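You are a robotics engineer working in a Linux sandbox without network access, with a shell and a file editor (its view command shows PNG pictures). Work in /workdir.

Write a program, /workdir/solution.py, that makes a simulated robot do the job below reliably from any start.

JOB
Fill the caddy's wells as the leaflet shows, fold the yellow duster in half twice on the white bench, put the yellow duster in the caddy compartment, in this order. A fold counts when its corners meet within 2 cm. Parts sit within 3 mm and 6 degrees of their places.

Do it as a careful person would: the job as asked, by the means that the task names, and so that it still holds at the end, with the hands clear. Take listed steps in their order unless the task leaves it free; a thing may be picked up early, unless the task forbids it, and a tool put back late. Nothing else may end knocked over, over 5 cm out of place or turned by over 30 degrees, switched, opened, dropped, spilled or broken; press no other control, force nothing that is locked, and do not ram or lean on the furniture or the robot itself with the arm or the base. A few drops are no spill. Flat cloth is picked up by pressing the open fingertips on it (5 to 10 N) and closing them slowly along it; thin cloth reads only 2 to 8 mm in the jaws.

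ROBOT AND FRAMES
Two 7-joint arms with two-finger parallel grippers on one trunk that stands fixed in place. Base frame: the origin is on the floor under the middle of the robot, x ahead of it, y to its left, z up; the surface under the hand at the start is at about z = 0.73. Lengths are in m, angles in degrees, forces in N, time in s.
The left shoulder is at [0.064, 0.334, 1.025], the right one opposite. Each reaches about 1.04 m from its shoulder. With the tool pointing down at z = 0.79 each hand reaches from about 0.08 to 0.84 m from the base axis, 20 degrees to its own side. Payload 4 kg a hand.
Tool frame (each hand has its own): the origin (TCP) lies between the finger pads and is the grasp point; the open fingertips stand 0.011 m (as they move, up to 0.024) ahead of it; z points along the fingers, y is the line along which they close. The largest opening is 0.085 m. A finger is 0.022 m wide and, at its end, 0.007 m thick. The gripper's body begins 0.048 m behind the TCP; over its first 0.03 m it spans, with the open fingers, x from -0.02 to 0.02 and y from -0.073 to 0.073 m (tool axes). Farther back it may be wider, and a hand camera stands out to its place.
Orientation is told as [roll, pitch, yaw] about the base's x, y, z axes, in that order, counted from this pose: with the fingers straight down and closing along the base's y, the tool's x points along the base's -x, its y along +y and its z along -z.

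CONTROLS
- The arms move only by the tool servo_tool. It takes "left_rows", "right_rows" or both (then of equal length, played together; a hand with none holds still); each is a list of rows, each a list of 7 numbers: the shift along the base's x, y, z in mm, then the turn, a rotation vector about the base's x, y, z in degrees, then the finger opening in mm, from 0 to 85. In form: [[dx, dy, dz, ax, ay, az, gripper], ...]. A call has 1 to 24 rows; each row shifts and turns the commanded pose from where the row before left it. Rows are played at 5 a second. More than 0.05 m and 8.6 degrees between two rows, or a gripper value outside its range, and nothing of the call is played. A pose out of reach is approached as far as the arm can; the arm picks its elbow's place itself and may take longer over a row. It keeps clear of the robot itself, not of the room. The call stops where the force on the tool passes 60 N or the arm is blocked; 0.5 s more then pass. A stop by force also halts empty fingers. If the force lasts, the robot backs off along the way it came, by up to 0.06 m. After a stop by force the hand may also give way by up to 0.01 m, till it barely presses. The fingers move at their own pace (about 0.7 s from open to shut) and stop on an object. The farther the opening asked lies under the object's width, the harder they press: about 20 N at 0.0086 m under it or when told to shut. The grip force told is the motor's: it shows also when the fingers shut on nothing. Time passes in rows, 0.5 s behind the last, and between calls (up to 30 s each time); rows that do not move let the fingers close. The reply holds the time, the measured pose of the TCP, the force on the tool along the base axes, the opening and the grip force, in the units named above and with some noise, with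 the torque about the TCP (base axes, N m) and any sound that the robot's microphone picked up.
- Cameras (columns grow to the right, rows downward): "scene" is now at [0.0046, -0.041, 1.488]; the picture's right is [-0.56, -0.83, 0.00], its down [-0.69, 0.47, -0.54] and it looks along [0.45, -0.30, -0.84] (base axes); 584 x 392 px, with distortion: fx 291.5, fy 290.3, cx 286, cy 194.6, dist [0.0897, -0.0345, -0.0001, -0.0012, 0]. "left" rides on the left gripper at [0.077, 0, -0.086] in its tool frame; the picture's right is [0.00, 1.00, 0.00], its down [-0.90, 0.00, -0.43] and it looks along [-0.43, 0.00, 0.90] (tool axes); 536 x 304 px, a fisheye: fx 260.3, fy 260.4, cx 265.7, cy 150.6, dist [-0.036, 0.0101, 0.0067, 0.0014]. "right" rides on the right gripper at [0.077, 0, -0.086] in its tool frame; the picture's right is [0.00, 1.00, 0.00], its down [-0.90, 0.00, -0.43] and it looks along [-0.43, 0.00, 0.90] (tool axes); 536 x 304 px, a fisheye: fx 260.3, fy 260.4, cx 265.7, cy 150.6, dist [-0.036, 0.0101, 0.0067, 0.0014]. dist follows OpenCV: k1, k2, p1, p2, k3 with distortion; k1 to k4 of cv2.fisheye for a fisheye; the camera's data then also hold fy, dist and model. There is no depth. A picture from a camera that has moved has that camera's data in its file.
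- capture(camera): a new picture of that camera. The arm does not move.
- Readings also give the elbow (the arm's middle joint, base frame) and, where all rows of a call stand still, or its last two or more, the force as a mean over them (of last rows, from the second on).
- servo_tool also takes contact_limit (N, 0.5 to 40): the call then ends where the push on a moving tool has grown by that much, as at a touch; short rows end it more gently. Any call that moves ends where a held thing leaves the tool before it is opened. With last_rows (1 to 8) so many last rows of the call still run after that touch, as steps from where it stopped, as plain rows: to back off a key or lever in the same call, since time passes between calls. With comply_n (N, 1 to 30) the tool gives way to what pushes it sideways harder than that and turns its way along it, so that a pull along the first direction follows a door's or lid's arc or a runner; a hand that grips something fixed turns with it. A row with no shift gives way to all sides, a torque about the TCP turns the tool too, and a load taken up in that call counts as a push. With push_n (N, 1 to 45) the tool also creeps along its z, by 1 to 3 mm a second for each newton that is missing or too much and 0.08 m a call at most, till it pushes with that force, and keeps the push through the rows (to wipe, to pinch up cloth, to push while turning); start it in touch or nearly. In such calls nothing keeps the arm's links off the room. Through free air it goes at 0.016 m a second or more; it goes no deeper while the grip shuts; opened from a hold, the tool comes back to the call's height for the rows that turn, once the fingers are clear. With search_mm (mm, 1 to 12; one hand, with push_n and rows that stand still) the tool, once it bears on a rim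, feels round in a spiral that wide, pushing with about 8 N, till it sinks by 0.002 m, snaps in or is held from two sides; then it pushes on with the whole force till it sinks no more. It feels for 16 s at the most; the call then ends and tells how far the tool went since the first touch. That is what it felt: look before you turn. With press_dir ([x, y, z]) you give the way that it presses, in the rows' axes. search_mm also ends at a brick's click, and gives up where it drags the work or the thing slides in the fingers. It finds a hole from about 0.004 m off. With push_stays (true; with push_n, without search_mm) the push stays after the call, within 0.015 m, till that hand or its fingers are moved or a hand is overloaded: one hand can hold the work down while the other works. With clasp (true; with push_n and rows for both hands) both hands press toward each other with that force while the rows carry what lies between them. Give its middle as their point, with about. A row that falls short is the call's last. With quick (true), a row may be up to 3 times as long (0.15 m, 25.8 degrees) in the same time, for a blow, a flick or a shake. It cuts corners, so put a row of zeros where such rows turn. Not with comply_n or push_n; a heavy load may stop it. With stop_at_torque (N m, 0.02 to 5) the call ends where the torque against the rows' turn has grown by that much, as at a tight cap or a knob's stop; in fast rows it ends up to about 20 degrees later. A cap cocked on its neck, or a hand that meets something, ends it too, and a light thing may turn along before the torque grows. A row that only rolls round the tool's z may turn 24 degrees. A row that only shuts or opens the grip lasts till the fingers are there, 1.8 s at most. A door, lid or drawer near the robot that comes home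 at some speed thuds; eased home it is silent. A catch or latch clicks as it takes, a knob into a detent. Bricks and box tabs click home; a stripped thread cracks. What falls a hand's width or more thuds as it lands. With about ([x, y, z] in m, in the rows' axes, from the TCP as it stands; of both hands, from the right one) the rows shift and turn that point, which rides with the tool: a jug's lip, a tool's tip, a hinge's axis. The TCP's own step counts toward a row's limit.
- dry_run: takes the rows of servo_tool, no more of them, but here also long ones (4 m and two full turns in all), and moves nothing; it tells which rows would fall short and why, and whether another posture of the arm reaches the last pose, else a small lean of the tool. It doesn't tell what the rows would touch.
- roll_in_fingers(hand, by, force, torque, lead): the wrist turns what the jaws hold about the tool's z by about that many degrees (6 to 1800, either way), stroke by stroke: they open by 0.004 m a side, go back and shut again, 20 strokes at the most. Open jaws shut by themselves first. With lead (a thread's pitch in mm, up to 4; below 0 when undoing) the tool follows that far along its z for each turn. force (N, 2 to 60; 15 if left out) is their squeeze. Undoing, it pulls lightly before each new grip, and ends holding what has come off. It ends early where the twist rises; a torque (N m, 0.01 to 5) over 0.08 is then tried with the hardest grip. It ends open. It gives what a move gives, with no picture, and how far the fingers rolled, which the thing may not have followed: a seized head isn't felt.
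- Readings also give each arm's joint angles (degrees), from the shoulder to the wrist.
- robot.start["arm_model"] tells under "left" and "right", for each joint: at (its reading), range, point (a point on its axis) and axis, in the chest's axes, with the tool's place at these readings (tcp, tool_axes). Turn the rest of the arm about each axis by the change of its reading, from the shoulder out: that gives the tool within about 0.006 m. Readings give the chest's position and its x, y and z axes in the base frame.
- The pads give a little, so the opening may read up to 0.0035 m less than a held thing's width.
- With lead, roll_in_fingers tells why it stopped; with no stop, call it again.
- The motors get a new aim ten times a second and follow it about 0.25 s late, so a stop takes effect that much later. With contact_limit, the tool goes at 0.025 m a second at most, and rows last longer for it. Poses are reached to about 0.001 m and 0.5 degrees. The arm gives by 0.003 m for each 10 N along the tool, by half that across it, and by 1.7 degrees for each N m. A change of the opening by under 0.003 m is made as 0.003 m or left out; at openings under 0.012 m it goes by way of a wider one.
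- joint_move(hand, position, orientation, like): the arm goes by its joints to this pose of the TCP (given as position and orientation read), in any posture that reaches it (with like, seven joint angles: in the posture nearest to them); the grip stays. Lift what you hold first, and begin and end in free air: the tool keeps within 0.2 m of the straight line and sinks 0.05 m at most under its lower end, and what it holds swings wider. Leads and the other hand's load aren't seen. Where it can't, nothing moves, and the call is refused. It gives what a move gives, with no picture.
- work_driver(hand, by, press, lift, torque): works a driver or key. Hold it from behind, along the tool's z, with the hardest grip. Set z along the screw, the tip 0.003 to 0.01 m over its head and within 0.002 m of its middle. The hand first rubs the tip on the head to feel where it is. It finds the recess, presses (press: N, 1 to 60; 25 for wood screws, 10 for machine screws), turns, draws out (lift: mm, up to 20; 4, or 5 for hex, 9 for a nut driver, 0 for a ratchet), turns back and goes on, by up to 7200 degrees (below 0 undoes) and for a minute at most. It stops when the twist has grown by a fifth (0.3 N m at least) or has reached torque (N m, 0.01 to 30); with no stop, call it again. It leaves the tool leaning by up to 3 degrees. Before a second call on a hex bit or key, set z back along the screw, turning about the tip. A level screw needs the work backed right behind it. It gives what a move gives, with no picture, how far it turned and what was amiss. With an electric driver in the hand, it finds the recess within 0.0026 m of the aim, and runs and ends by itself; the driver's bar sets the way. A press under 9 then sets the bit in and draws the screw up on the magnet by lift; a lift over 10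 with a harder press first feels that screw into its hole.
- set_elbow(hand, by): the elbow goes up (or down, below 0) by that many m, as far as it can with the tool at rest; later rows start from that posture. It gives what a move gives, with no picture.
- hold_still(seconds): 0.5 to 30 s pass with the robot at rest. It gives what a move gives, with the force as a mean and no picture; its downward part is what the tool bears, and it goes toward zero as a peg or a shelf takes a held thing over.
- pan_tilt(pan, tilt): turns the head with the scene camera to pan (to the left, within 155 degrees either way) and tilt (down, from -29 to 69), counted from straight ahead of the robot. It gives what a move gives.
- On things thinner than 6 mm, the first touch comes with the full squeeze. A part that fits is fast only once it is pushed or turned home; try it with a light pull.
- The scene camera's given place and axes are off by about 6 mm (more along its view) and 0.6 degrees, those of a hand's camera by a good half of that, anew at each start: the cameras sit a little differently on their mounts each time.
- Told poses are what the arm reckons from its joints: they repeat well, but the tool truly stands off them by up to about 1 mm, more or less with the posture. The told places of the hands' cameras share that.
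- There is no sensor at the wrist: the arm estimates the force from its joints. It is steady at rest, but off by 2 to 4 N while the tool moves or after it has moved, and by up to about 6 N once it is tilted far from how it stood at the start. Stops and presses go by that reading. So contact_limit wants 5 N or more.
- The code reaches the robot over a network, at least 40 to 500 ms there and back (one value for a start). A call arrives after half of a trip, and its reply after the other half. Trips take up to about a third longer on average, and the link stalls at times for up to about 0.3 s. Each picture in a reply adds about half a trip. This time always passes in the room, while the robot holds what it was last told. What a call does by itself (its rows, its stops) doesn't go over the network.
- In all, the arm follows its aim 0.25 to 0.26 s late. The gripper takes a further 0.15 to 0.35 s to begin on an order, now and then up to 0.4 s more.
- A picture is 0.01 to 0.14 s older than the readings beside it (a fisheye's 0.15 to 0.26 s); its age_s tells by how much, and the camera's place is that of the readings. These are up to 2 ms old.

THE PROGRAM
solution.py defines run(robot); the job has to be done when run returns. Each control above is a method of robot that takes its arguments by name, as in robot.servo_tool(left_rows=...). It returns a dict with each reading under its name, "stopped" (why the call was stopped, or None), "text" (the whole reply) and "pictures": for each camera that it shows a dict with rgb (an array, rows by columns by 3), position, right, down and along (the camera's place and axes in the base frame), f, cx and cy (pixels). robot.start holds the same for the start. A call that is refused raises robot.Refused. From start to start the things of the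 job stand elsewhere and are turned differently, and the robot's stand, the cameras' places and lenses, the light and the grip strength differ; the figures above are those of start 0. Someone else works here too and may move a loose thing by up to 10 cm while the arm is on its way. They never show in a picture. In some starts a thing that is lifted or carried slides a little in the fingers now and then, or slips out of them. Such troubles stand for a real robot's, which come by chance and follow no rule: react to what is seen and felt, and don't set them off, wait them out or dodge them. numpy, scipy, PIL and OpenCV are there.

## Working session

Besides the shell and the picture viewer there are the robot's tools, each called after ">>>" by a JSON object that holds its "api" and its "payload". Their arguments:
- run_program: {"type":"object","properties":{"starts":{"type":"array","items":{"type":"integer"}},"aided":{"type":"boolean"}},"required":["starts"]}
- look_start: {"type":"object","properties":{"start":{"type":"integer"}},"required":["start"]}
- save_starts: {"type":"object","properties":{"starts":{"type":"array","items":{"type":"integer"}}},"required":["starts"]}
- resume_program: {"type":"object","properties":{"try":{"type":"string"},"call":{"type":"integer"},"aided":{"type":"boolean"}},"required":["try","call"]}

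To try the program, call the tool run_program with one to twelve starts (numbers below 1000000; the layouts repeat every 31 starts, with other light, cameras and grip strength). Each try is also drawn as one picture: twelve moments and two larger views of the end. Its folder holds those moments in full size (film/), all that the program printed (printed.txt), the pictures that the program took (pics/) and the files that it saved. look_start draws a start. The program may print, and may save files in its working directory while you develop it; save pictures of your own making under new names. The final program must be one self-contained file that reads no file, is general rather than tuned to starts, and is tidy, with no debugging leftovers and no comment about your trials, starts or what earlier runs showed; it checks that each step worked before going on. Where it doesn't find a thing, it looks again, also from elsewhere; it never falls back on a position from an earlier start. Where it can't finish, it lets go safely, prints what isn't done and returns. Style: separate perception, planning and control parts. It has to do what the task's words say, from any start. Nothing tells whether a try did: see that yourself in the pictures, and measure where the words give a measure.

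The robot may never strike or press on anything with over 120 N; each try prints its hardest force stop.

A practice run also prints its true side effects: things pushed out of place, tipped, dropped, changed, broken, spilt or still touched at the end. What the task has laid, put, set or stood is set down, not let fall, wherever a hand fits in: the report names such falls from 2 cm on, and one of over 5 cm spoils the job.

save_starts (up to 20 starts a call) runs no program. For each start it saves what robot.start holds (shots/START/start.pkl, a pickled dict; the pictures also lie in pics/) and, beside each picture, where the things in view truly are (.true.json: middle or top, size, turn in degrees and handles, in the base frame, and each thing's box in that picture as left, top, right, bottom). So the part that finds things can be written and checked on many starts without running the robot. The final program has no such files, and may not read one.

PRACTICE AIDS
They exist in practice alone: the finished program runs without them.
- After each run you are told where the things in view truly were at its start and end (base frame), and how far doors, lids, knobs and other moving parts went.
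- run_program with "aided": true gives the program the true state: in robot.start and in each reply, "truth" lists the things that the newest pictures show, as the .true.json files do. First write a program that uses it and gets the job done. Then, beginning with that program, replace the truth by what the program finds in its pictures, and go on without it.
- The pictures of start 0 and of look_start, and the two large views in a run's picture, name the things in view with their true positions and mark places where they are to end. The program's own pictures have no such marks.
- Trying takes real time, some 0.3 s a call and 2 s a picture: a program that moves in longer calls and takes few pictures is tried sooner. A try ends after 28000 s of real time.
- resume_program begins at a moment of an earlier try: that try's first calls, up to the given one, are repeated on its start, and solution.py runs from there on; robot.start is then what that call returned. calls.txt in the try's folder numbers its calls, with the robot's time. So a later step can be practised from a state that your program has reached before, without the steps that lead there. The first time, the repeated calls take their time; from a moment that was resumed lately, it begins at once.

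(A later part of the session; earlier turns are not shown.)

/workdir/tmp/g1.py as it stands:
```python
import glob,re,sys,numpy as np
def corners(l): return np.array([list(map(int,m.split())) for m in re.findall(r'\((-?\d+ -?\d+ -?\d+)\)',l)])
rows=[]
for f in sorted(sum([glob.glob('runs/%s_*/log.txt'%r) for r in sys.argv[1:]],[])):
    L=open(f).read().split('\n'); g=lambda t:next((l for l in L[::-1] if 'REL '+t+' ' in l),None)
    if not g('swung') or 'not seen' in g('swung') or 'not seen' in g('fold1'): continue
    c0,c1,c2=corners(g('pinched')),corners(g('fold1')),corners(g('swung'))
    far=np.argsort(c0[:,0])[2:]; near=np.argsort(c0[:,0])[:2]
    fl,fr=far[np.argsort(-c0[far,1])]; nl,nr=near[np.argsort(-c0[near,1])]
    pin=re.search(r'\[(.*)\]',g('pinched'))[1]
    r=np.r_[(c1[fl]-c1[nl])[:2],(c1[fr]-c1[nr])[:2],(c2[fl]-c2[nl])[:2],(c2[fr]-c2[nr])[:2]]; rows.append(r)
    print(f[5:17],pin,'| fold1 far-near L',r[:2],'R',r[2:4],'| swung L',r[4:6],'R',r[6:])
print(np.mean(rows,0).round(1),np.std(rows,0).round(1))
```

View /workdir/runs/056_start713/film.png

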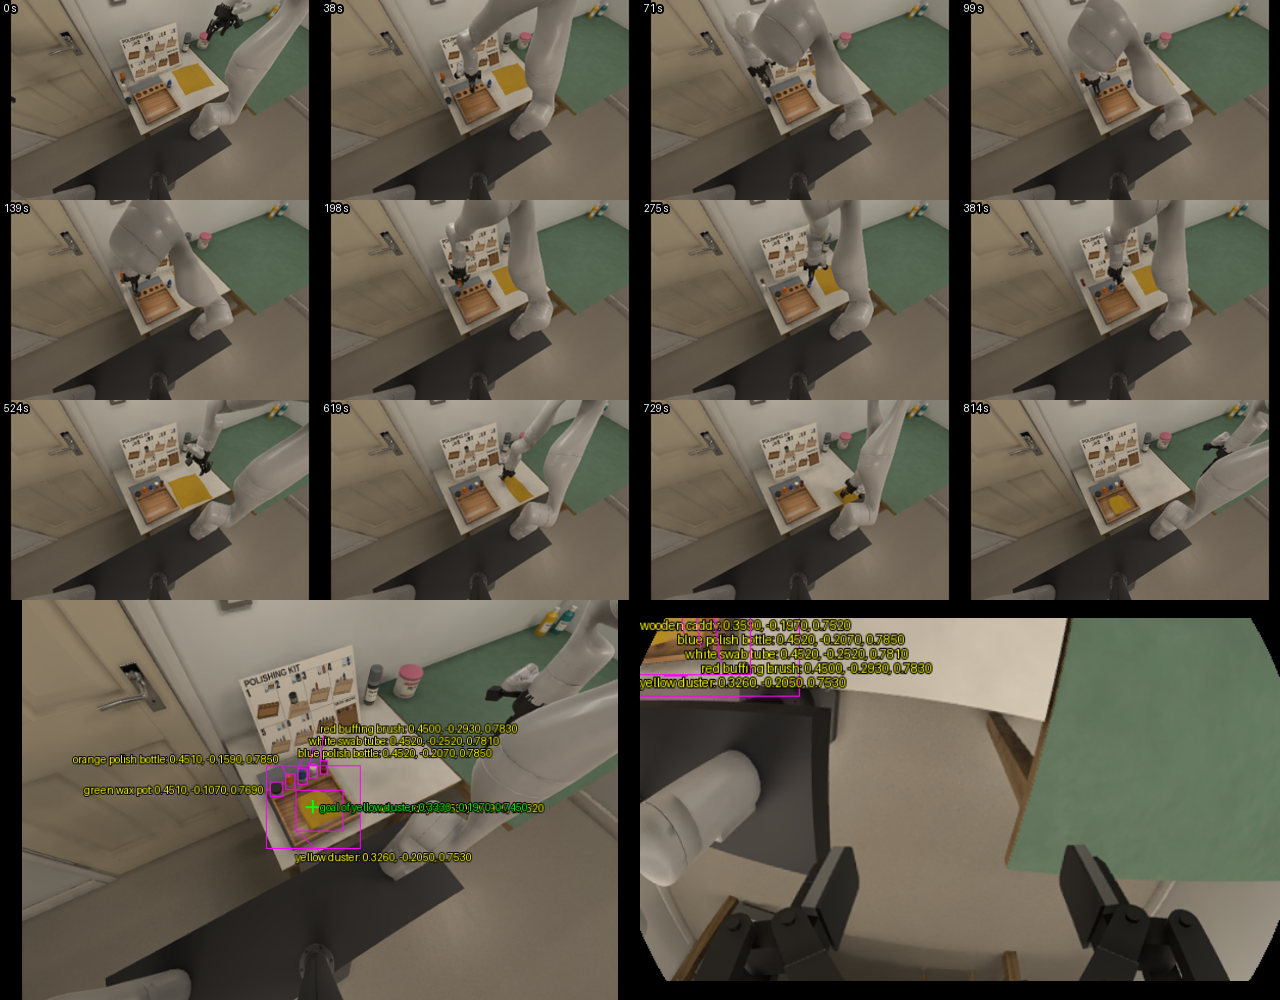

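```bash
cd /workdir && cat src/87_fold.py
```

```text
# --------------------------------------------------------------------------------------
# Control: folding and stowing the duster
# --------------------------------------------------------------------------------------

GIVE = 0.0003
ONE_LAYER = 0.0012


class Folder:
    """Folds the duster and stows it. `touch` tells, by hand, where the pinched cloth is in the tool frame."""

    def __init__(self, bench):
        self.bench, self.rig, self.scene = bench, bench.rig, bench.scene
        self.ahead, self.left = self.scene.bench.R.T[:2]
        self.sheet, self.glimpse, self.touch = None, None, {}

    def middle(self):
        return frame_of(self.sheet.corners)

    def find(self, stage, near):
        """Finds the duster's corners from over a point; the more often it has to look elsewhere, the fewer will do."""
        self.bench.use("right")
        views, aside = [], [0 * UP, 0 * UP, -self.left, self.ahead, -self.ahead, self.left]
        for way, enough in zip(aside, (4, 3, 2, 2, 2, 1)):
            views.append(self.bench.look_over(near + 0.08 * way, BENCH_TOP, (-0.035, 0.0, 0.1 + 0.6 * stage.width)))
            self.scene.bench = refine_near_edge(views, self.scene)
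            self.sheet = find_duster(views, self.scene, stage)
            log('FIND', len(views), self.sheet and (self.sheet.shown * 1, MM(self.sheet.corners), (size_errors(self.sheet, stage) * 1000).round()))
            if self.sheet is not None:
                if self.sheet.shown.sum() >= enough:
                    return
                near = (self.sheet.corners.sum(axis=0) + self.sheet.corners[~self.sheet.shown].sum(axis=0)) / (8 - self.sheet.shown.sum())
        raise Setback("the duster was not found")

    def glance(self, stage, hands):
        """Looks from where these hands are whether the duster has been moved, and if so finds it anew."""
        sheet = find_duster([self.rig.look(hand) for hand in hands], self.scene, stage)
        log('GLANCE', sheet and (sheet.shown * 1, MM(sheet.corners), lies_as_before(self.scene, sheet, self.sheet)))
        if sheet is not None and sheet.shown.all():
            self.sheet = sheet
        elif not any(lies_as_before(self.scene, sheet, before) for before in (self.sheet, self.glimpse) if sheet and before):
            self.find(stage, frame_of((sheet or self.sheet).corners).p)
        self.glimpse = sheet

    def hover(self, pinches, lift):
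        for hand, pinch in pinches.items():
            pose = pinch_pose(pinch, lift=lift)
            self.bench.travel(hand, leaned_into_reach(hand, pose.p, pose.R), pinch.width)

    def is_over(self, pinches):
        return all(length(level(self.rig.aim[hand].p - pinch_pose(pinch).p)) < 0.02
                   and length(turn_vector(self.rig.aim[hand].R @ pinch_pose(pinch).R.T)) < 0.3 for hand, pinch in pinches.items())

    def set_on(self, pinches, force):
        """Sets the open fingertips on the cloth with this force, and tells how high each hand is then aimed."""
        rig = self.rig
        rig.move({hand: pinch_pose(pinch, lift=0.03) for hand, pinch in pinches.items()})
        rig.move({hand: pinch_pose(pinch, lift=0.004) for hand, pinch in pinches.items()}, 0.012)
        rig.settle(*pinches)
        rig.move({hand: pinch_pose(pinch, lift=0.003) for hand, pinch in pinches.items()})
        rig.press(list(pinches), force, rows=6)
        lifts = {hand: rig.pose[hand].p[2] - pinch_pose(pinch).p[2] - GIVE * force for hand, pinch in pinches.items()}
        log('PRESS', [(round(lifts[hand] * 1000, 1), round(tilt_of(pinch)), rig.force(hand)[2]) for hand, pinch in pinches.items()])
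        rig.aim.update({hand: pinch_pose(pinch, lift=lifts[hand]) for hand, pinch in pinches.items()})
        return lifts

    def pinch(self, pinches, force):
        """Closes the fingers slowly along the cloth, easing off for the last of it, and tells the poses of what they hold."""
        rig, last = self.rig, 0.012
        lifts = self.set_on(pinches, force)
        width = max(pinch.width for pinch in pinches.values())
        openings = np.linspace(width, last, round((width - last) / 0.007) + 1)
        for wider, opening in zip(openings, openings[1:]):
            poses = {hand: pinch_pose(pinch, opening, lifts[hand]) for hand, pinch in pinches.items()}
            rig.play({hand: [(pose, wider), (pose, opening)] for hand, pose in poses.items()})
        log('GATHERED', [rig.force(hand) for hand in pinches])
        eased = {hand: moved(poses[hand], UP * (GIVE * force + 0.001)) for hand in pinches}
        if rig.play({hand: [(pose, last), (pose, 0.0), (pose, 0.0)] for hand, pose in eased.items()}):
            rig.play({hand: [(pose, 0.0)] * 2 for hand, pose in eased.items()})
        for _ in range(5):
            before = [rig.width(hand) for hand in pinches]
            rig.wait(1.0)
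            if np.allclose(before, [rig.width(hand) for hand in pinches], atol=0.0003):
                break
        log('FIRM', [rig.width(hand) * 1000 for hand in pinches])
        self.touch = {hand: local_to(rig.aim[hand], pinch.anchor) for hand, pinch in pinches.items()}
        return self.held()

    def held(self):
        return {hand: Pose(place(self.rig.aim[hand], touch), self.rig.aim[hand].R) for hand, touch in self.touch.items()}

    def holds(self):
        return all(self.rig.width(hand) > ONE_LAYER for hand in self.touch)

    def carry(self, stations, step=0.012, floor=LOWEST_FINGER):
        stopped = self.rig.follow(carrying(self.touch, stations, step, floor))
        if stopped or not self.holds():
            raise Setback(f"the duster was not carried through: {stopped or 'it left the fingers'}")

    def release(self, hand, opening, away):
        """Opens the fingers a little and slides them out of the cloth."""
        rig = self.rig
        del self.touch[hand]
        rise = max(lowest(rig.aim[hand], 0.003) - lowest(rig.aim[hand], opening), 0.0)
        rig.play({hand: [(moved(rig.aim[hand], UP * rise), opening)] * 3})
        rig.shift([hand], away, 0.008)
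        rig.move({hand: leaned_into_reach(hand, rig.aim[hand].p + UP * 0.06, rig.aim[hand].R)}, 0.02)

    def unpinch(self, pinches):
        """Spreads out again what the fingers have gathered."""
        rig, self.touch = self.rig, {}
        rig.move({hand: pinch_pose(pinch, 0.0, -0.002) for hand, pinch in pinches.items()})
        rig.play({hand: [(pinch_pose(pinch, opening, -0.002), opening) for opening in np.linspace(0.008, pinch.width + 0.012, 12)]
                  for hand, pinch in pinches.items()})
        rig.shift(list(pinches), UP * 0.04)

    def slide(self, stage, pinch, frames):
        """Slides the duster through frames under two fingertips, unless it turns out to have been moved meanwhile."""
        rig, hand = self.rig, "right"
        self.bench.use(hand)
        self.hover({hand: pinch}, 0.12)
        self.glance(stage, [hand])
        if length(self.middle().p - frames[0].p) > 0.01 or not self.is_over({hand: pinch}):
            return False
        self.set_on({hand: pinch}, 6)
        stopped = rig.follow({hand: in_rows(sliding(rig.aim[hand], frames), 0.008)})
        rig.shift([hand], UP * 0.03, 0.01)
        if stopped:
            raise Setback(f"the duster could not be slid along: {stopped}")
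        self.find(stage, frames[-1].p)
        rel('twisted' if len(frames) > 5 else 'dragged')
        return True

    def draw(self, stage, by, lead=0.07):
        """Slides the duster along, with the fingertips this far ahead of its middle unless it is folded small."""
        frames = [moved(self.middle(), share * by) for share in (0.0, 0.5, 1.0)]
        pinch = drag_pinch(low_terrain(self.scene), "right", frames, 0.0 if stage is QUARTERED else lead)
        if pinch is None:
            raise Setback("the duster is out of reach")
        self.slide(stage, pinch, frames)

    def draw_into_place(self):
        """Slides the flat duster to where both hands can take it well."""
        scene = self.scene
        for attempt in range(5):
            frame = self.middle()
            spot = folding_spot(scene, frame)
            if spot is None:
                raise Setback("there is no room to fold the duster")
            terrain = low_terrain(scene)
            log('SPOT', MM(frame.p), MM(spot.p), spot_cost(scene, terrain, frame), spot_cost(scene, terrain, spot))
            if spot_cost(scene, terrain, frame) < spot_cost(scene, terrain, spot) + 2 + 2 * attempt:
                return
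            self.draw(FLAT, spot.p - frame.p)

    def take_ridge(self):
        """Pinches the middle line of the flat duster at both ends, and tells the poses of what the fingers hold."""
        rig, scene = self.rig, self.scene
        for attempt in range(6):
            self.draw_into_place()
            before = self.middle()
            pinches = ridge_pinches(low_terrain(scene), before)
            if pinches is None:
                continue
            try:
                self.hover(dict(reversed(pinches.items())), 0.11)
            except Setback as setback:
                print(f"yellow duster: {setback}")
                self.bench.park_both("right")
                continue
            self.glance(FLAT, HANDS)
            rel('flat')
            pinches = ridge_pinches(low_terrain(scene), self.middle())
            if pinches is None or not self.is_over(pinches):
                continue
            held = self.pinch(pinches, 6)
            sides = np.array([flanks(rig.look(hand), pinch.anchor, unit(level(self.middle().p - pinch.anchor))) for hand, pinch in pinches.items()])
            log('FLANKS', sides.ravel() * 1000)
            rel('pinched', pinches)
            if self.holds() and not np.any(abs(np.diff(sides)) > 0.009 + 0.001 * attempt):
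                return held
            self.unpinch(pinches)
        raise Setback("the duster's middle could not be pinched up")

    def fold_once(self):
        rig, scene = self.rig, self.scene
        self.bench.use("left")
        self.find(FLAT, place(scene.bench, [-0.09, -0.15, 0.0]))
        self.take_ridge()
        self.carry({hand: [pose, moved(pose, UP * 0.02)] for hand, pose in self.held().items()}, 0.004)
        for stations in ridge_ways(scene, self.held()):
            if rig.would_reach(carrying(self.touch, stations)):
                break
        else:
            raise Setback("there is no way to lay the duster down")
        self.carry(stations)
        self.release("left", 0.022, self.ahead * 0.02 + UP * 0.004)
        self.bench.park("left")
        rel('fold1')
        way = swing_way(scene, self.held()["right"])
        self.carry({"right": way}, 0.008)
        self.release("right", 0.022, self.left * 0.015 + UP * 0.004)
        self.find(HALVED, way[-1].p - 0.11 * self.ahead - 0.046 * self.left)
        rel('swung')
        self.smooth_strip()
        self.check_size(HALVED)

    def smooth_strip(self):
        """Draws the halved duster on by its far end if a pleat shortens it."""
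        for _ in range(2):
            if size_errors(self.sheet, HALVED)[::2].min() < -0.025:
                self.draw(HALVED, 0.05 * self.ahead, 0.09)

    def check_size(self, stage):
        log('SIZE', (size_errors(self.sheet, stage) * 1000).round())
        errors = size_errors(self.sheet, stage)
        if errors.max() > 0.028 or errors.min() < -0.04:
            raise Setback("the duster's corners don't meet")

    def draw_to_edge(self, stage):
        """Sees to it that the duster's near side stands out over the bench's edge, and tells the grips that fit it."""
        for attempt in range(6):
            frame = near_side(self.sheet, stage)
            by, grips = way_to_edge(self.scene, frame.p, stage), edge_grips(self.scene, frame)
            log('TO EDGE', by @ self.scene.bench.R * 1000)
            if abs(by @ self.ahead) < 0.004 + 0.001 * attempt and grips:
                return grips
            self.draw(stage, by)
        raise Setback("the duster could not be brought to the bench's edge")

    def turn_round(self, hand):
        """Turns the folded duster round, so that its open ends come to the bench's edge."""
        terrain = low_terrain(self.scene)
        for _ in range(5):
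            frame = self.middle()
            by = way_to_edge(self.scene, frame.p - QUARTERED.depth / 2 * self.ahead + ASIDE * self.left, QUARTERED)
            plan = half_turn(terrain, hand, frame, frame.p + by) or half_turn(terrain, hand, frame, frame.p)
            if plan is None:
                self.draw(QUARTERED, (place(self.scene.bench, [-0.22, -0.2, 0.0]) - frame.p) / 2)
            elif self.slide(QUARTERED, *plan):
                return
        raise Setback("the folded duster could not be turned round")

    def take_by_faces(self, hand, stage, plan):
        """Takes the duster by its near side, and tells the grip and the way on from it.

        plan pairs the grips that fit with their ways on, the best first.
        """
        rig, touch = self.rig, {hand: FACES_TOUCH}
        for _ in range(4):
            for grip, way in plan(self.draw_to_edge(stage)):
                down = way_in(grip)
                self.bench.travel(hand, leaned_into_reach(hand, down[0].p + UP * 0.06, down[0].R, FACES_TOUCH), FACES_WIDTH)
                rig.rearrange(hand)
                if rig.would_reach(carrying(touch, {hand: down + way}, floor=0.0)):
                    break
            else:
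                raise Setback("there is no way to take the duster at the bench's edge")
            before = self.middle().p
            self.glance(stage, [hand])
            if length(self.middle().p - before) > 0.008 or length(rig.aim[hand].p - down[0].p) > 0.1:
                continue
            log('FACES', MM(grip.point), grip[2:], grip.forward @ self.scene.bench.R, round(least_bend(way)), MM(way[-1].p), round(np.degrees(np.arcsin(-way[-1].R[2, 2]))))
            stopped = rig.follow(carrying(touch, {hand: down[:3]}, 0.03, 0.0))
            rig.settle(hand)
            log('LOW', stopped, np.round(rig.reply['right_joint angles']), rig.force(hand))
            rel('low')
            stopped = stopped or rig.follow(carrying(touch, {hand: down[2:]}, 0.01, 0.0))
            for opening in (0.03, 0.014, 0.0, 0.0):
                stopped = stopped or rig.grip([hand], opening, 1)
            pushed_back = length(rig.pose[hand].p - rig.aim[hand].p) > 0.006
            log('CLAMP', stopped, rig.width(hand) * 1000, rig.force(hand), length(rig.pose[hand].p - rig.aim[hand].p) * 1000)
            rel('clamped')
            if not stopped and not pushed_back and rig.width(hand) > ONE_LAYER:
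                self.touch = touch
                return grip, way
            rig.grip([hand], FACES_WIDTH)
            rig.follow(carrying(touch, {hand: [Pose(place(rig.aim[hand], FACES_TOUCH), rig.aim[hand].R)] + down[2::-1]}, 0.02, 0.0))
            rig.settle(hand)
            self.find(stage, before)
        raise Setback("the duster could not be taken at the bench's edge")

    def far_end(self):
        return self.sheet.corners[1:3].mean(axis=0)

    def fold_again(self):
        """Turns the strip's near end over; from the top of its arch it looks where the far corner has got to."""
        hand, terrain = "right", low_terrain(self.scene)

        def plan(grips):
            return best_first([(0, grip, way) for grip in grips if (way := folding_way(terrain, hand, grip, self.far_end()))])

        grip, way = self.take_by_faces(hand, HALVED, plan)
        self.carry({hand: way[:2]}, 0.008, 0.0)
        self.carry({hand: way[1:4]}, floor=0.0)
        guess = self.sheet.corners[1] + level(way[-1].p - grip.point) - fold_span(grip, self.far_end()) * grip.forward
        corner = corner_near(self.rig.look(hand), self.scene, guess, grip.forward + np.cross(grip.forward, UP))
        log('CORNER', MM(guess), MM(corner), (corner - guess) @ self.scene.bench.R * 1000); rel('arch')
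        way[4:] = [moved(station, corner - guess) for station in way[4:]]
        self.carry({hand: way[3:5]}, floor=0.0)
        self.carry({hand: way[4:]}, 0.008, BENCH_TOP + 0.0055)
        rel('laid2'); log('JOINTS', np.round(self.rig.reply['right_joint angles']), self.rig.reply['right_elbow'], MM(way[-1].p))
        self.release(hand, 0.022, grip.forward * 0.035 + UP * 0.015)
        self.find(QUARTERED, way[-1].p - 0.045 * grip.forward)
        rel('fold2')
        self.check_size(QUARTERED)

    def stow(self):
        rig, scene, hand = self.rig, self.scene, "right"

        def plan(grips):
            return best_first([(onward[0], grip, way_up(grip)) for grip in grips
                               if (onward := next(stowing_ways(scene, hand, grip, way_up(grip)[-1]), None))])

        self.turn_round(hand)
        grip, up = self.take_by_faces(hand, QUARTERED, plan)
        self.carry({hand: up}, floor=0.0)
        log('LIFTED', rig.width(hand) * 1000)
        rel('hang3')
        for _ in range(3):
            way, away = self.way_into_caddy(hand, grip)
            self.carry({hand: way[:6]}, 0.02, 0.0)
            astray = self.bench.follow_caddy(past_duster(rig.look(hand)))
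            log('CADDY', astray * 1000)
            if astray < 0.006:
                break
        else:
            raise Setback("the caddy does not stay in its place")
        self.carry({hand: way[5:]}, 0.008, CADDY_FLOOR + 0.003)
        rel('laid'); log('JOINTS', np.round(self.rig.reply['right_joint angles']), self.rig.reply['right_elbow'])
        self.release(hand, 0.016, away)
        self.find(STOWED, place(scene.caddy, rectangle(*COMPARTMENT).mean(axis=0)))
        rel('end')
        if not within(scene.caddy, COMPARTMENT, self.sheet.corners, 0.012).all():
            raise Setback("the duster does not lie inside the compartment")
        self.check_size(STOWED)

    def way_into_caddy(self, hand, grip):
        """The gentlest way into the compartment that the arm can follow, and the shift that frees the fingers after it."""
        for _ in range(2):
            for _, way, forward in stowing_ways(self.scene, hand, grip, self.held()[hand]):
                away = -forward * 0.03 + UP * 0.015
                if self.rig.would_reach(carrying(self.touch, {hand: way + [moved(way[-1], away), moved(way[-1], away + UP * 0.06)]}, floor=0.0)):
                    log('STOW', forward @ self.scene.bench.R, np.degrees(np.arcsin(-way[-1].R[2, 2])))
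                    return way, away
            self.bench.unwind(hand)
        raise Setback("there is no way to lay the duster in the compartment")

    def let_go(self):
        """Lays down on the bench what the hands still hold, and opens them."""
        held = self.held()
        if not held:
            return
        middle = np.mean([pose.p for pose in held.values()], axis=0)
        x, y, _ = local_to(self.scene.bench, middle)
        spot = place(self.scene.bench, [np.clip(x, -0.2, -0.1), np.clip(y, -0.23, -0.13), 0.01])
        over = level(spot, max(middle[2], BENCH_TOP + 0.02 + 1.5 * min(length(level(spot - middle)), 0.12)))
        stations = {hand: [moved(pose, point - middle) for point in (middle, level(middle, over[2]), over, spot)] for hand, pose in held.items()}
        self.rig.follow(carrying(self.touch, stations), contact_limit=15)
        for hand in held:
            self.release(hand, 0.03, UP * 0.02)
```

```bash
cd /workdir && cat src/75_cloth.py src/57_duster.py
```

```text
# --------------------------------------------------------------------------------------
# Planning: handling the duster
# --------------------------------------------------------------------------------------

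# Two fingertips on the cloth or the bench, `width` apart along `across`, with the anchor between them.
Pinch = namedtuple("Pinch", "anchor across R width")
RIDGE_INSET, RIDGE_WIDTH, RIDGE_TILT = 0.016, 0.036, 9
DRAG_WIDTH = 0.07
LOWEST_FINGER = BENCH_TOP + 0.004
SWING_PIVOT, SWING = np.array([-0.035, 0.151, 0.0]), np.radians(101)

# Jaws that take the duster by its faces where it stands out over the bench's edge. It leaves them at `point` toward
# `forward`, dipping by `dip` degrees. The camera is to the left (`side` 1) or the right (-1), and the wrist
# `askew` degrees to the right.
Grip = namedtuple("Grip", "point forward dip side askew")
GRIP_DIP, GRIP_GAP, GRIP_ASKEW, SAFE_BEND = 18, 0.004, (0, 12, 22), 6
FACES_WIDTH, FACES_TOUCH = 0.05, UP * fingertip(0.0)
RIDGE_END = -0.175
OVERHANG = 0.022
MAX_PULL = 0.08
ASIDE = 0.03


def pinch_pose(pinch, opening=None, lift=0.0):
    """The tool's pose while the fingers are this far apart."""
    edge = -FINGER_HALF_WIDTH * np.sign(pinch.R[2, 0]) * (abs(pinch.R[2, 0]) > 0.03)
    touch = [edge, 0.0, fingertip(pinch.width if opening is None else opening)]
    return Pose(pinch.anchor + UP * lift - pinch.R @ touch, pinch.R)


def tilt_of(pinch):
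    return np.degrees(np.arcsin(pinch.R[2, 0]))


def low_terrain(scene):
    """The terrain for work with the fingertips on the bench."""
    return Terrain(scene, 0.008, -0.004)


def ridge_pinches(terrain, frame):
    """By hand, the pinch at its end of the flat duster's middle line; None if one can't be made."""
    pinches = {}
    for hand, side in zip(HANDS, (1, -1)):
        anchor = place(frame, [0.0, side * (DUSTER_SIDE / 2 - RIDGE_INSET), 0.001])
        options = (Pinch(anchor, frame.R[:, 0], tool_frame(-frame.R[:, 1], tilt), RIDGE_WIDTH) for tilt in range(RIDGE_TILT, 40))
        pinches[hand] = next((pinch for pinch in options if can_take(hand, pinch_pose(pinch))), None)
        if pinches[hand] is None or terrain.lift(pinch_pose(pinches[hand]), hand_skin(RIDGE_WIDTH)) > 0:
            return None
    return pinches


def spot_cost(scene, terrain, frame):
    """How ill a place suits the first fold."""
    rim = place(frame, polygon(rectangle(*np.outer([1, 1], [-0.5, 0.5])) * DUSTER_SIDE, 8)[0])
    x, y, _ = local_to(scene.bench, rim).T
    if x.min() < -BENCH_DEPTH / 2 - 0.003 or y.min() < -BENCH_WIDTH / 2 or scene.ground(rim, 0.004).max() > BENCH_TOP:
        return np.inf
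    pinches = ridge_pinches(terrain, frame)
    return sum(map(tilt_of, pinches.values())) if pinches else np.inf


def folding_spot(scene, frame):
    """Where the flat duster, turned as it is, is best pinched by both hands."""
    terrain = low_terrain(scene)
    points = place(scene.bench, lattice(np.arange(-0.17, -0.09, 0.01), np.arange(-0.23, -0.07, 0.01), 0.0).reshape(-1, 3))
    costs = np.array([spot_cost(scene, terrain, Pose(point, frame.R)) for point in points]).reshape(8, -1)
    costs = np.minimum(ndimage.maximum_filter(costs, 3), costs + 8).ravel() + 20 * length(points - frame.p)
    return Pose(points[np.argmin(costs)], frame.R) if np.isfinite(costs.min()) else None


def sliding(pose, frames):
    """The tool's poses, from this one on, while the duster under its fingertips goes through these frames."""
    return [compose(frame, compose(inverse(frames[0]), pose)) for frame in frames]


def drag_pinch(terrain, hand, frames, lead, tilts=range(0, 45, 3)):
    """The open fingertips on the duster, side by side and `lead` ahead of its middle, to slide it through frames; or None."""
    start, way = frames[0], unit(frames[-1].p - frames[0].p)
    anchor, angles = level(start.p + lead * way, BENCH_TOP + 0.001), heading(start.R[:, 0]) + HEADINGS
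    options = [(tilt + 25 * abs(np.cross(along(angle), way)[2]) + 10 * (sign < 0), angle, sign * tilt)
               for angle in angles for tilt in tilts for sign in (1, -1)]
    for _, angle, tilt in sorted(options):
        pinch = Pinch(anchor, along(angle + np.pi / 2), tool_frame(along(angle), tilt), DRAG_WIDTH)
        poses = sliding(pinch_pose(pinch), frames)
        if all(in_reach(hand, pose) for pose in poses) and is_free(terrain, hand, poses, DRAG_WIDTH):
            return pinch
    return None


def half_turn(terrain, hand, frame, goal):
    """The fingertips on the folded duster's middle, and the frames that turn it round and take it on to a point; or None."""
    for side, by in itertools.product((1, -1), (-np.pi, np.pi)):
        pinch = Pinch(level(frame.p, BENCH_TOP + 0.001), frame.R[:, 1], tool_frame(side * frame.R[:, 0]), DRAG_WIDTH)
        by += wrap(heading(terrain.grid.frame.R[:, 0]) - heading(frame.R[:, 0]))
        frames = [Pose(frame.p, turn(UP * angle) @ frame.R) for angle in np.linspace(0, by, 13)]
        frames.append(Pose(goal, frames[-1].R))
        poses = sliding(pinch_pose(pinch), frames)
        if all(in_reach(hand, pose) for pose in poses) and is_free(terrain, hand, poses, DRAG_WIDTH):
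            return pinch, frames
    return None


def leaning(R, direction, degrees):
    """The tool's axes with the wrist swung toward a direction."""
    return turn(np.cross(UP, direction) * np.radians(degrees)) @ R


def lowest(pose, opening):
    """How high the hand's lowest point is."""
    return place(pose, hand_skin(opening))[:, 2].min()


def carrying(touches, stations, step=0.012, floor=LOWEST_FINGER):
    """Rows that take the pinched cloth through stations. By hand: where the cloth is in the tool frame, and
    for each station where it is to be, with the tool's axes."""
    ways = {hand: [] for hand in touches}
    for k in range(1, len(next(iter(stations.values())))):
        legs = {hand: (way[k - 1], way[k].p - way[k - 1].p, turn_vector(way[k].R @ way[k - 1].R.T)) for hand, way in stations.items()}
        count = int(max(max(length(shift) / step, length(by) / 0.07) for _, shift, by in legs.values())) + 1
        for hand, (start, shift, by) in legs.items():
            for share in np.arange(1, count + 1) / count:
                pose = leaned_into_reach(hand, start.p + shift * share, turn(by * share) @ start.R, touches[hand])
                ways[hand].append(moved(pose, UP * max(floor - lowest(pose, 0.003), 0.0)))
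    return ways


def past_plate(scene):
    """The leftmost place along the bench's near edge at which a level hand is well clear of the robot's plate."""
    plate = local_to(scene.bench, rectangle(*ROBOT_PLATE, BENCH_TOP))
    return plate[plate[:, 0] > -BENCH_DEPTH / 2 - 0.1, 1].min(initial=0.1) - 0.055


def strip_middle(scene, y):
    """How far to the left the middle of the halved duster is laid: near y, with room to swing it round."""
    spots = lattice(np.arange(-0.28, -0.04, 0.01), np.arange(-0.2, 0.1, 0.005), 0.0)
    taken = spots[scene.ground(place(scene.bench, spots)) > BENCH_TOP]
    return max(min(y, -0.125, taken[:, 1].min(initial=0.1) - 0.185, past_plate(scene) - 0.062), -0.235)


def ridge_ways(scene, held):
    """Ways for both hands to lift the duster by its middle line, so that its halves hang together, and to lay it down.

    The first ones draw it onto the bench over the near edge, with the hands leaning more and more away from the robot.
    """
    ahead, left = scene.bench.R.T[:2]
    middle, across = (held["left"].p + held["right"].p) / 2, held["left"].p - held["right"].p
    square = turn(UP * wrap(heading(left) - heading(across)))
    y = strip_middle(scene, local_to(scene.bench, middle)[1])
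    over_edge = ((-0.335, 0.10), (-0.335, 0.05), (-0.27, 0.04), (RIDGE_END - 0.033, 0.015), (RIDGE_END, 0.006))
    on_top = ((-0.27, 0.13), (-0.19, 0.085), (-0.07, 0.006))
    for stops, leans in ((over_edge, (0, 0)), (over_edge, (15, 0)), (over_edge, (25, 0)), (over_edge, (25, 15)),
                         (over_edge, (35, 25)), (on_top, (15, 15)), (on_top, (30, 15))):
        stations = {}
        for hand, side, lean in zip(HANDS, (1, -1), leans):
            out = side * (length(across) / 2 + 0.002)
            stations[hand] = [held[hand], moved(held[hand], UP * stops[0][1])] + [
                Pose(place(scene.bench, [x, y + out, z + 0.001]), leaning(square @ held[hand].R, ahead, lean)) for x, z in stops]
        wrists = [pose.p - WRIST_BACK * pose.R[:, 2] for pose in stations["left"][2:]]
        if length(level(wrists - SHOULDER["right"])).min() > 0.21:
            yield stations


def swing_way(scene, held):
    """Stations for the hand that keeps the right end of the crease. It draws that end round to the back, about a
    point near the crease, so that the strip is kept taut as it turns."""
    pivot = held.p + scene.bench.R @ SWING_PIVOT
    return [Pose(pivot + R @ (held.p - pivot), R @ held.R) for R in turn(np.outer(np.linspace(0, SWING, 11), UP))]


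def by_faces(grip, ahead=0.0, up=0.0, dip=None):
    """A station for a grip, that far ahead and up from its point."""
    R = leaning(tool_frame(grip.side * np.cross(UP, grip.forward)), -grip.forward, 90 - (grip.dip if dip is None else dip))
    return Pose(grip.point + ahead * grip.forward + up * UP, R @ turn([0.0, np.radians(grip.askew) * grip.side, 0.0]))


def tool_at(station):
    """The tool's pose while the jaws hold the duster by its faces at a station."""
    return Pose(station.p - station.R @ FACES_TOUCH, station.R)


def fits_at_edge(scene, pose):
    """Whether the open hand, low in front of the bench, is clear of the robot's plate and the table beside the bench."""
    points = place(pose, hand_skin(FACES_WIDTH))
    beside = local_to(scene.bench, points)[:, 1] < 0.01 - BENCH_WIDTH / 2
    over_plate = within(upright(0, 0, 0, 0), ROBOT_PLATE, points, 0.015)
    return bool(np.all(points[:, 2] > np.where(over_plate, ROBOT_PLATE_TOP + 0.025, np.where(beside, BENCH_TOP + 0.012, 0.0))))


def near_side(sheet, stage):
    """The frame at the point by which the duster is taken: the middle of the strip's end, or near the packet's corners."""
    R = frame_of(sheet.corners).R
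    return Pose(sheet.corners[1:3].mean(axis=0) + R @ [-stage.depth, ASIDE * (stage is QUARTERED), 0.0], R)


def way_to_edge(scene, point, stage):
    """The shift that brings this point of the duster out over the bench's edge, where it can be taken."""
    x, y, _ = local_to(scene.bench, point)
    leftmost = min(past_plate(scene), lifting_place(scene)) if stage is QUARTERED else past_plate(scene)
    return scene.bench.R @ [-BENCH_DEPTH / 2 - OVERHANG - x, min(leftmost - y, 0.0), 0.0]


def edge_grips(scene, frame):
    """The grips at the bench's edge that fit this point of the duster's near side."""
    forward = frame.R[:, 0]
    back = (local_to(scene.bench, frame.p)[0] + BENCH_DEPTH / 2 + GRIP_GAP) / (forward @ scene.bench.R[:, 0])
    grips = (Grip(level(frame.p - back * forward, BENCH_TOP + 0.002), forward, dip, side, askew)
             for side, dip, askew in itertools.product((-1, 1), (GRIP_DIP, GRIP_DIP + 10), GRIP_ASKEW))
    return [grip for grip in grips if fits_at_edge(scene, tool_at(by_faces(grip)))]


def way_in(grip):
    """Stations from over the bench's edge down in front of it, and on to the grip."""
    return [by_faces(grip, 0.015, 0.15, 90), by_faces(grip, -0.043, 0.06, 52), by_faces(grip, -0.055), by_faces(grip)]


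def fold_span(grip, far_end):
    """How far ahead the jaws must go to lay the strip's near end on its far end. It falls a little forward from them."""
    return 2 * (far_end - grip.point) @ grip.forward - DUSTER_SIDE - 0.0055


def over_way(grip, far_end, pull, dip):
    """Stations that pull the strip nearer and take its near end up and over onto its far end, like a page of a book.

    A pulled strip lags and runs a little to the right.
    """
    span = fold_span(grip, far_end) + 0.055 * pull
    drift = 0.07 * pull * np.cross(grip.forward, UP)
    arch = ((0.03, 0.3, 0.12), (0.2, 0.78, 0.42), (0.5, 1, 0.72), (0.75, 0.72, 0.92), (0.92, 0.3, 1), (1, 0, 1))
    return [by_faces(grip)] + [
        moved(by_faces(grip, span * share - pull, 0.44 * span * rise + 0.004 * share, grip.dip + (180 - dip - grip.dip) * turned), drift * share)
        for share, rise, turned in arch]


def folding_way(terrain, hand, grip, far_end):
    """The way over that ends with the fingers as flat as the arm can hold them; or None."""
    options = sorted((max(dip, 60) + 0.01 * dip + 100 * pull, pull, dip) for pull in (0.0, MAX_PULL / 2, MAX_PULL) for dip in range(43, 110, 4))
    for _, pull, dip in options:
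        way = over_way(grip, far_end, pull, dip)
        if all(in_reach(hand, tool_at(station)) for station in way[-3:]):
            if is_free(terrain, hand, carrying({hand: FACES_TOUCH}, {hand: way[2:]})[hand]):
                return way
    return None


def way_up(grip):
    """Stations that raise the folded duster till it hangs."""
    return [by_faces(grip, *stop) for stop in ((), (0.0, 0.025, grip.dip + 8), (0.012, 0.06, 52), (0.045, 0.1, 75), (0.08, 0.14, 90))]


def least_bend(stations):
    """How near the right wrist comes to being straight along a way with the duster held by its faces."""
    return min(wrist_bend("right", pose) for pose in carrying({"right": FACES_TOUCH}, {"right": stations}, 0.03, 0.0)["right"])


def best_first(options):
    """Pairs of a grip and its way on, from such pairs with their costs. A wrist that gets straight swerves or flips over."""
    costs = [cost + 12 * rank + 6 * np.clip(SAFE_BEND - least_bend(way), 0, 20) for rank, (cost, _, way) in enumerate(options)]
    return [options[k][1:] for k in np.argsort(costs)]


def lifting_place(scene):
    """The leftmost place along the bench's near edge from which the duster is raised with the wrist well bent."""
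    for y in np.arange(0.05, -0.2, -0.01):
        point = place(scene.bench, [-BENCH_DEPTH / 2 - GRIP_GAP, y, 0.0])
        if least_bend(way_up(Grip(point, scene.bench.R[:, 0], GRIP_DIP, -1, GRIP_ASKEW[1]))) > SAFE_BEND:
            break
    return y


def stowing_ways(scene, hand, grip, start):
    """Ways from start to hang the duster into the compartment and lay it down there, the gentlest first.

    Each comes with its cost and with the direction in which the duster then lies from the fingers.
    """
    terrain, high, options = Terrain(scene, 0.005, 0.001), CADDY_FLOOR + 0.19, []
    for quarter, off, dip, twist in itertools.product(range(4), {0, grip.askew}, (46, 52, 60, 72), (-1, 0, 1)):
        forward, lengthwise = along(heading(scene.caddy.R[:, 0]) + np.radians(90 * quarter - off)), quarter % 2
        middle = place(scene.caddy, rectangle(*COMPARTMENT).mean(axis=0) - [0.006 * lengthwise, 0.0, 0.0])
        there = grip._replace(point=level(middle, CADDY_FLOOR) + ASIDE * np.cross(UP, forward), forward=forward)
        stops = ((0.067, 1.0, 0.122, 1.0), (0.04, 1.0, 0.098, 0.65), (-0.009, 0.6, 0.06, 0.25), (-0.041, 0.2, 0.027, 0.05), (-0.048, 0.0, 0.006, 0.0))
        down = [by_faces(there, ahead + (0.035 * drag - 0.005) * lengthwise, up, dip + (90 - dip) * steep) for ahead, drag, up, steep in stops]
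        by = wrap(heading(down[0].R[:, 1]) - heading(start.R[:, 1])) + 2 * np.pi * twist
        across = [Pose(level(start.p + (down[0].p - start.p) * share, high), turn(UP * by * share) @ start.R) for share in np.linspace(0, 1, 5)]
        if abs(by) < 4:
            options.append((dip + off + 2 * abs(by) - 10 * lengthwise, [start] + across + down, forward))
    for cost, way, forward in sorted(options, key=lambda option: option[0]):
        poses = carrying({hand: FACES_TOUCH}, {hand: way}, 0.025, CADDY_FLOOR + 0.004)[hand]
        if length(turn_vector(poses[-1].R @ way[-1].R.T)) < 0.15 and is_free(terrain, hand, poses):
            yield cost, way, forward


def is_free(terrain, hand, way, opening=0.008):
    """Whether the hand can pass through these poses without meeting something or overturning its wrist."""
    rolls = [wrist_roll(hand, pose) for pose in way]
    return (max(map(abs, rolls)) < ROLL_LIMIT and abs(np.diff(rolls)).max() < 1
            and all(terrain.lift(pose, hand_skin(opening)) <= 0 for pose in way[::-2]))
# --------------------------------------------------------------------------------------
# Perception: the duster
# --------------------------------------------------------------------------------------

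DIAGONALS = rectangle((-1.0, 1.0), (-1.0, 1.0))
# The duster at one stage of folding: its depth and width, and the height of its top.
Stage = namedtuple("Stage", "depth width top")
FLAT = Stage(DUSTER_SIDE, DUSTER_SIDE, BENCH_TOP + 0.001)
HALVED = Stage(DUSTER_SIDE, 0.124, BENCH_TOP + 0.002)
QUARTERED = Stage(0.124, 0.124, BENCH_TOP + 0.004)
STOWED = QUARTERED._replace(top=CADDY_FLOOR + 0.004)
# corners: near right, far right, far left, near left; shown: which of them were in plain view, not inferred;
# area: which cells of the bench's grid are yellow (1), are not (0) or were not seen (nan).
Sheet = namedtuple("Sheet", "corners shown area")


def yellowness(view):
    return np.clip(likeness(view.colour, YELLOW, 0.9) * 3 - 0.25, 0, 1)


def past_duster(view):
    """The same picture, not valid where the duster shows."""
    yellow = cv2.morphologyEx((yellowness(view) > 0.5).astype(np.uint8), cv2.MORPH_OPEN, np.ones((5, 5), np.uint8))
    return view.masked(cv2.morphologyEx(yellow, cv2.MORPH_CLOSE, np.ones((15, 15), np.uint8)))


def refine_near_edge(views, scene):
    """The bench's pose, shifted so that its near edge is where these views show it beside the duster."""
    views = [past_duster(view).without([caddy_box(scene.caddy)]) for view in views]
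    edge = segment([-BENCH_DEPTH / 2, 0.05, 0.0], [-BENCH_DEPTH / 2, -0.33, 0.0], 76)

    def model(v):
        return [placed_outline(view, moved(scene.bench, v[0] * scene.bench.R[:, 0]), edge, (-1, -1, -1)) for view in views]

    fit = fit_outlines(model, [0.0], [0.005], (12, 8, 5, 3, 2))
    return moved(scene.bench, fit.values[0] * scene.bench.R[:, 0]) if fit.hits.sum() > 15 else scene.bench


def bench_grid(scene):
    return Grid(scene.bench, (-0.34, 0.2), (-0.4, 0.4), 0.00125)


def yellow_area(views, scene, stage):
    """The largest yellow patch, seen from above."""
    hiding = scene.bodies() + [caddy_box(scene.caddy)] * (stage is not STOWED)
    yellow = bench_grid(scene).paint([view.without(hiding) for view in views], map(yellowness, views), stage.top, np.nan)
    patches = cv2.morphologyEx((yellow > 0.5).astype(np.uint8), cv2.MORPH_OPEN, np.ones((2, 2), np.uint8), anchor=(0, 0))
    groups, _ = ndimage.label(cv2.dilate(patches, np.ones((21, 21), np.uint8)))
    largest = np.argmax(np.bincount((groups * patches).ravel(), minlength=2)[1:]) + 1
    return np.where(np.isnan(yellow), np.nan, ndimage.binary_fill_holes((groups == largest) & (yellow > 0.5)))


def corner_of(grid, area, direction, among=True):
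    """The yellow that lies farthest in a direction, and whether all around it was seen."""
    reach = np.where((area == 1) & among, grid.points @ unit(direction), -np.inf)
    corner = grid.points[reach >= reach.max() - 0.0012].mean(axis=0) + 0.003 * unit(direction)
    return level(corner, BENCH_TOP), not np.isnan(area[length(grid.points - corner) < 0.008]).any()


def find_duster(views, scene, stage):
    """The duster as these views show it; None if they show next to nothing of it."""
    grid, area = bench_grid(scene), yellow_area(views, scene, stage)
    if np.nansum(area) * grid.cell ** 2 < 0.003:
        return None
    _, _, angle = cv2.minAreaRect(grid.local[area == 1][:, :2].astype(np.float32))
    axes = grid.frame.R @ turn(UP * wrap(4 * np.radians(angle)) / 4)
    corners, shown = map(np.array, zip(*(corner_of(grid, area, axes @ diagonal) for diagonal in DIAGONALS)))
    if shown.sum() >= 2:
        model = DIAGONALS * [stage.depth / 2, stage.width / 2, 0.0]
        model, middle = model - model[shown].mean(axis=0), corners[shown].mean(axis=0)
        yaw = np.arctan2(np.cross(model, corners - middle)[shown, 2].sum(), np.sum((model * (corners - middle))[shown]))
        corners[~shown] = place(upright(*middle, yaw), model)[~shown]
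    return Sheet(corners, shown, area)


def corner_near(view, scene, guess, direction):
    """The corner of the halved duster that points in a direction; the guess if the view doesn't show it near there."""
    grid, area = bench_grid(scene), yellow_area([view], scene, HALVED)
    near = length(level(grid.points - guess)) < 0.05
    if np.any(near & (area == 1)):
        corner, shown = corner_of(grid, area, direction, near)
        if shown and length(corner - guess) < 0.035:
            return corner
    return guess


def frame_of(corners):
    """The frame in the middle of four corners."""
    ahead, left = DIAGONALS.T[:2] @ corners
    return upright(*corners.mean(axis=0), heading(ahead + np.cross(left, UP)))


def lies_as_before(scene, sheet, before):
    """Whether the duster is where it was, in all of the bench's top that was seen both times."""
    on_top = bench_grid(scene).local[..., 0] > 0.015 - BENCH_DEPTH / 2
    differ, common = (cv2.erode((cells & on_top).astype(np.uint8), np.ones((4, 4), np.uint8)).sum()
                      for cells in (abs(sheet.area - before.area) == 1, sheet.area + before.area == 2))
    return differ < 0.02 * common


def size_errors(sheet, stage):
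    """By how much the right, far, left and near sides are longer than they should be."""
    return length(sheet.corners - np.roll(sheet.corners, -1, axis=0)) - [stage.depth, stage.width] * 2


def yellow_reach(view, starts, direction, most):
    """How far the yellow reaches from these points on the bench along a direction; nan if the view doesn't show it."""
    steps = np.arange(0, most, 0.0005)
    yellow, shown = view.sample(yellowness(view), starts[:, None] + steps[:, None] * direction)
    last = np.argmax(np.cumsum((yellow - 0.5) * shown, axis=1), axis=1)
    clear = [steps[k] for k, row in zip(last, shown) if 4 <= k < len(steps) - 5 and row[k - 4:k + 5].all()]
    return np.median(clear) if len(clear) > 1 else np.nan


def flanks(view, anchor, inward):
    """How far the duster reaches to either side of a pinch on its middle line."""
    starts = anchor + np.outer(np.linspace(-0.008, 0.012, 7), inward)
    return np.array([0.06 + yellow_reach(view, starts + 0.06 * side, side, 0.09) for side in np.outer([1, -1], np.cross(inward, UP))])
```

```bash
cd /workdir && python3 tmp/g1.py 053 054 055; cat exp/dbg.py | head -80
```

```text
053_start612 105, 110, 111, 110 | fold1 far-near L [ 7 -1] R [6 4] | swung L [-2 10] R [-3  0]
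053_start626 102, 111, 111, 107 | fold1 far-near L [ 8 -1] R [5 3] | swung L [-2 11] R [-4  1]
053_start656 104, 109, 111, 108 | fold1 far-near L [10 -2] R [4 3] | swung L [-1 12] R [-3  0]
053_start660 105, 110, 111, 109 | fold1 far-near L [14  0] R [6 5] | swung L [-2 14] R [-4  2]
053_start662 105, 108, 111, 108 | fold1 far-near L [ 8 -2] R [4 4] | swung L [-1 10] R [-4  2]
053_start663 106, 108, 111, 109 | fold1 far-near L [10 -1] R [5 3] | swung L [-1 11] R [-4  1]
053_start664 104, 111, 111, 109 | fold1 far-near L [10 -1] R [6 3] | swung L [-1 11] R [-1  3]
053_start666 105, 109, 110, 110 | fold1 far-near L [11 -1] R [6 3] | swung L [-1 11] R [-2  3]
053_start667 105, 109, 112, 108 | fold1 far-near L [ 8 -2] R [4 3] | swung L [-1  9] R [-1 -1]
053_start669 105, 110, 112, 108 | fold1 far-near L [ 8 -1] R [5 4] | swung L [-2 11] R [-2  0]
053_start670 106, 110, 108, 109 | fold1 far-near L [ 8 -1] R [5 3] | swung L [-1 10] R [-2  0]
053_start671 103, 111, 111, 109 | fold1 far-near L [ 7 -1] R [5 1] | swung L [0 9] R [-1  2]
054_start667 105, 109, 111, 108 | fold1 far-near L [ 7 -3] R [5 3] | swung L [-2  9] R [-3  0]
054_start682 105, 109, 111, 109 | fold1 far-near L [ 9 -3] R [17 -2] | swung L [2 9] R [ 0 12]
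054_start683 107, 106, 111, 109 | fold1 far-near L [ 6 -2] R [6 2] | swung L [0 7] R [-1  3]
054_start684 107, 106, 110, 109 | fold1 far-near L [ 8 -1] R [5 4] | swung L [-3 10] R [-3  0]
054_start685 105, 111, 112, 107 | fold1 far-near L [ 7 -1] R [6 4] | swung L [-3  9] R [-3  3]
054_start686 105, 109, 111, 109 | fold1 far-near L [ 8 -2] R [4 3] | swung L [1 9] R [-1  3]
054_start689 104, 112, 112, 107 | fold1 far-near L [ 8 -1] R [5 4] | swung L [-2  9] R [-3  0]
054_start690 103, 111, 111, 107 | fold1 far-near L [11 -2] R [5 2] | swung L [-1 14] R [-3  0]
054_start692 106, 108, 110, 110 | fold1 far-near L [ 8 -1] R [2 7] | swung L [-2 10] R [-4  0]
054_start696 101, 111, 112, 107 | fold1 far-near L [10 -1] R [4 3] | swung L [-2 12] R [-2  0]
054_start699 105, 108, 110, 109 | fold1 far-near L [ 9 -2] R [6 3] | swung L [-1 10] R [-2  1]
055_start688 104, 110, 110, 110 | fold1 far-near L [ 8 -1] R [6 3] | swung L [-1 10] R [-2  1]
055_start701 106, 109, 110, 108 | fold1 far-near L [ 6 -2] R [6 3] | swung L [-2  9] R [-2 -1]
055_start702 103, 114, 109, 110 | fold1 far-near L [10  2] R [3 3] | swung L [-2 11] R [-3  0]
055_start703 105, 109, 112, 107 | fold1 far-near L [ 9 -2] R [4 5] | swung L [-3 10] R [-4  0]
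055_start704 105, 110, 111, 108 | fold1 far-near L [ 7 -2] R [17 -2] | swung L [1 7] R [-1 13]
055_start706 104, 111, 111, 108 | fold1 far-near L [ 7 -1] R [6 4] | swung L [ 0 10] R [-3  1]
055_start707 104, 108, 111, 109 | fold1 far-near L [11 -1] R [6 4] | swung L [-1 12] R [-3  1]
055_start708 105, 110, 111, 106 | fold1 far-near L [9 0] R [4 1] | swung L [ 0 11] R [-2  1]
055_start709 105, 110, 110, 109 | fold1 far-near L [ 9 -1] R [4 4] | swung L [ 0 10] R [-2  3]
055_start710 105, 110, 111, 109 | fold1 far-near L [ 9 -2] R [5 5] | swung L [-2 10] R [-2  2]
055_start711 105, 111, 110, 110 | fold1 far-near L [10 -3] R [7 3] | swung L [ 0 10] R [-1  3]
055_start712 105, 109, 110, 109 | fold1 far-near L [14  1] R [4 4] | swung L [-2 15] R [-4  2]
[ 8.8 -1.3  5.7  3.1 -1.1 10.3 -2.4  1.7] [1.8 1.  3.  1.7 1.1 1.7 1.1 2.9]
import os as _os, pickle as _pk, time as _time, traceback as _tb
START=int(_os.getcwd().split('start')[-1].split('_')[0]) if 'start' in _os.getcwd() else 0
_LOG=open('log.txt','w'); _RIG=[None]; TRUTH={}
def log(*a):
    with np.printoptions(precision=4,suppress=True,linewidth=220): print('%6.1f'%(_RIG[0].reply['time'] if _RIG[0] else 0),*a,file=_LOG,flush=True)
class _Spy:
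    def __init__(s,r): s._r=r; s.n=0; s.last=r.start; s._t(r.start)
    def _t(s,o): TRUTH.update({t['name']:t for t in o.get('truth',[])})
    def __getattr__(s,k):
        f=getattr(s._r,k)
        if k in('start','Refused'): return f
        def call(**a):
            s.n+=1; o=f(**a); s.last=o; s._t(o)
            if o.get('stopped'): log('STOP',s.n,k,o['stopped'][:110])
            if k=='dry_run' and any('would fall short' in x for x in o): log('DRY',s.n,o['text'][:260].replace('\n',' '))
            if 'sound' in o['text'].lower() or 'thud' in o['text'].lower(): log('SOUND',s.n,[l for l in o['text'].split('\n') if 'sound' in l.lower() or 'thud' in l.lower()])
            return o
        return call
_init=Rig.__init__
def _init2(s,r): _init(s,r); _RIG[0]=s
Rig.__init__=_init2
_view=Rig.view_of
def _view2(s,camera,picture):
    v=_view(s,camera,picture); v.tag='%03d_%s'%(s.robot.n,camera)
    import inspect
    _pk.dump(dict(pic={k:x for k,x in picture.items()},tool=None if v.tool is None else tuple(v.tool),opening=v.opening,mount=s.mount.get(camera),truth=s.robot.last.get('truth'),time=s.reply['time'],
                  by=[f.function for f in inspect.stack()[1:6]]),open('v_'+v.tag+'.pkl','wb'))
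    return v
Rig.view_of=_view2
_play=Rig.play
def _play2(s,tracks,**o):
    r=_play(s,tracks,**o)
    if r and 'fell short' in r: log('SHORT',s.robot.n,[(h,s.pose[h].p,tracks[h][-1][0].p,np.round(s.reply[h+'_joint angles'])) for h in tracks],s.reply['text'][:200].replace('\n',' '))
    return r
Rig.play=_play2
_run=globals().get('run')
def run(robot):
    try: (globals().get('run2') or _run)(_Spy(robot))
    except Exception: log('EXC',_tb.format_exc()[-700:].replace('\n',' | '))
    log('END cpu',round(_time.process_time()))
_sb=Setback.__init__
def _sb2(s,*a): _sb(s,*a); log('SETBACK',*a)
Setback.__init__=_sb2
Rig.force=lambda s,h:np.array(s.reply[h+'_ft_force'])
```

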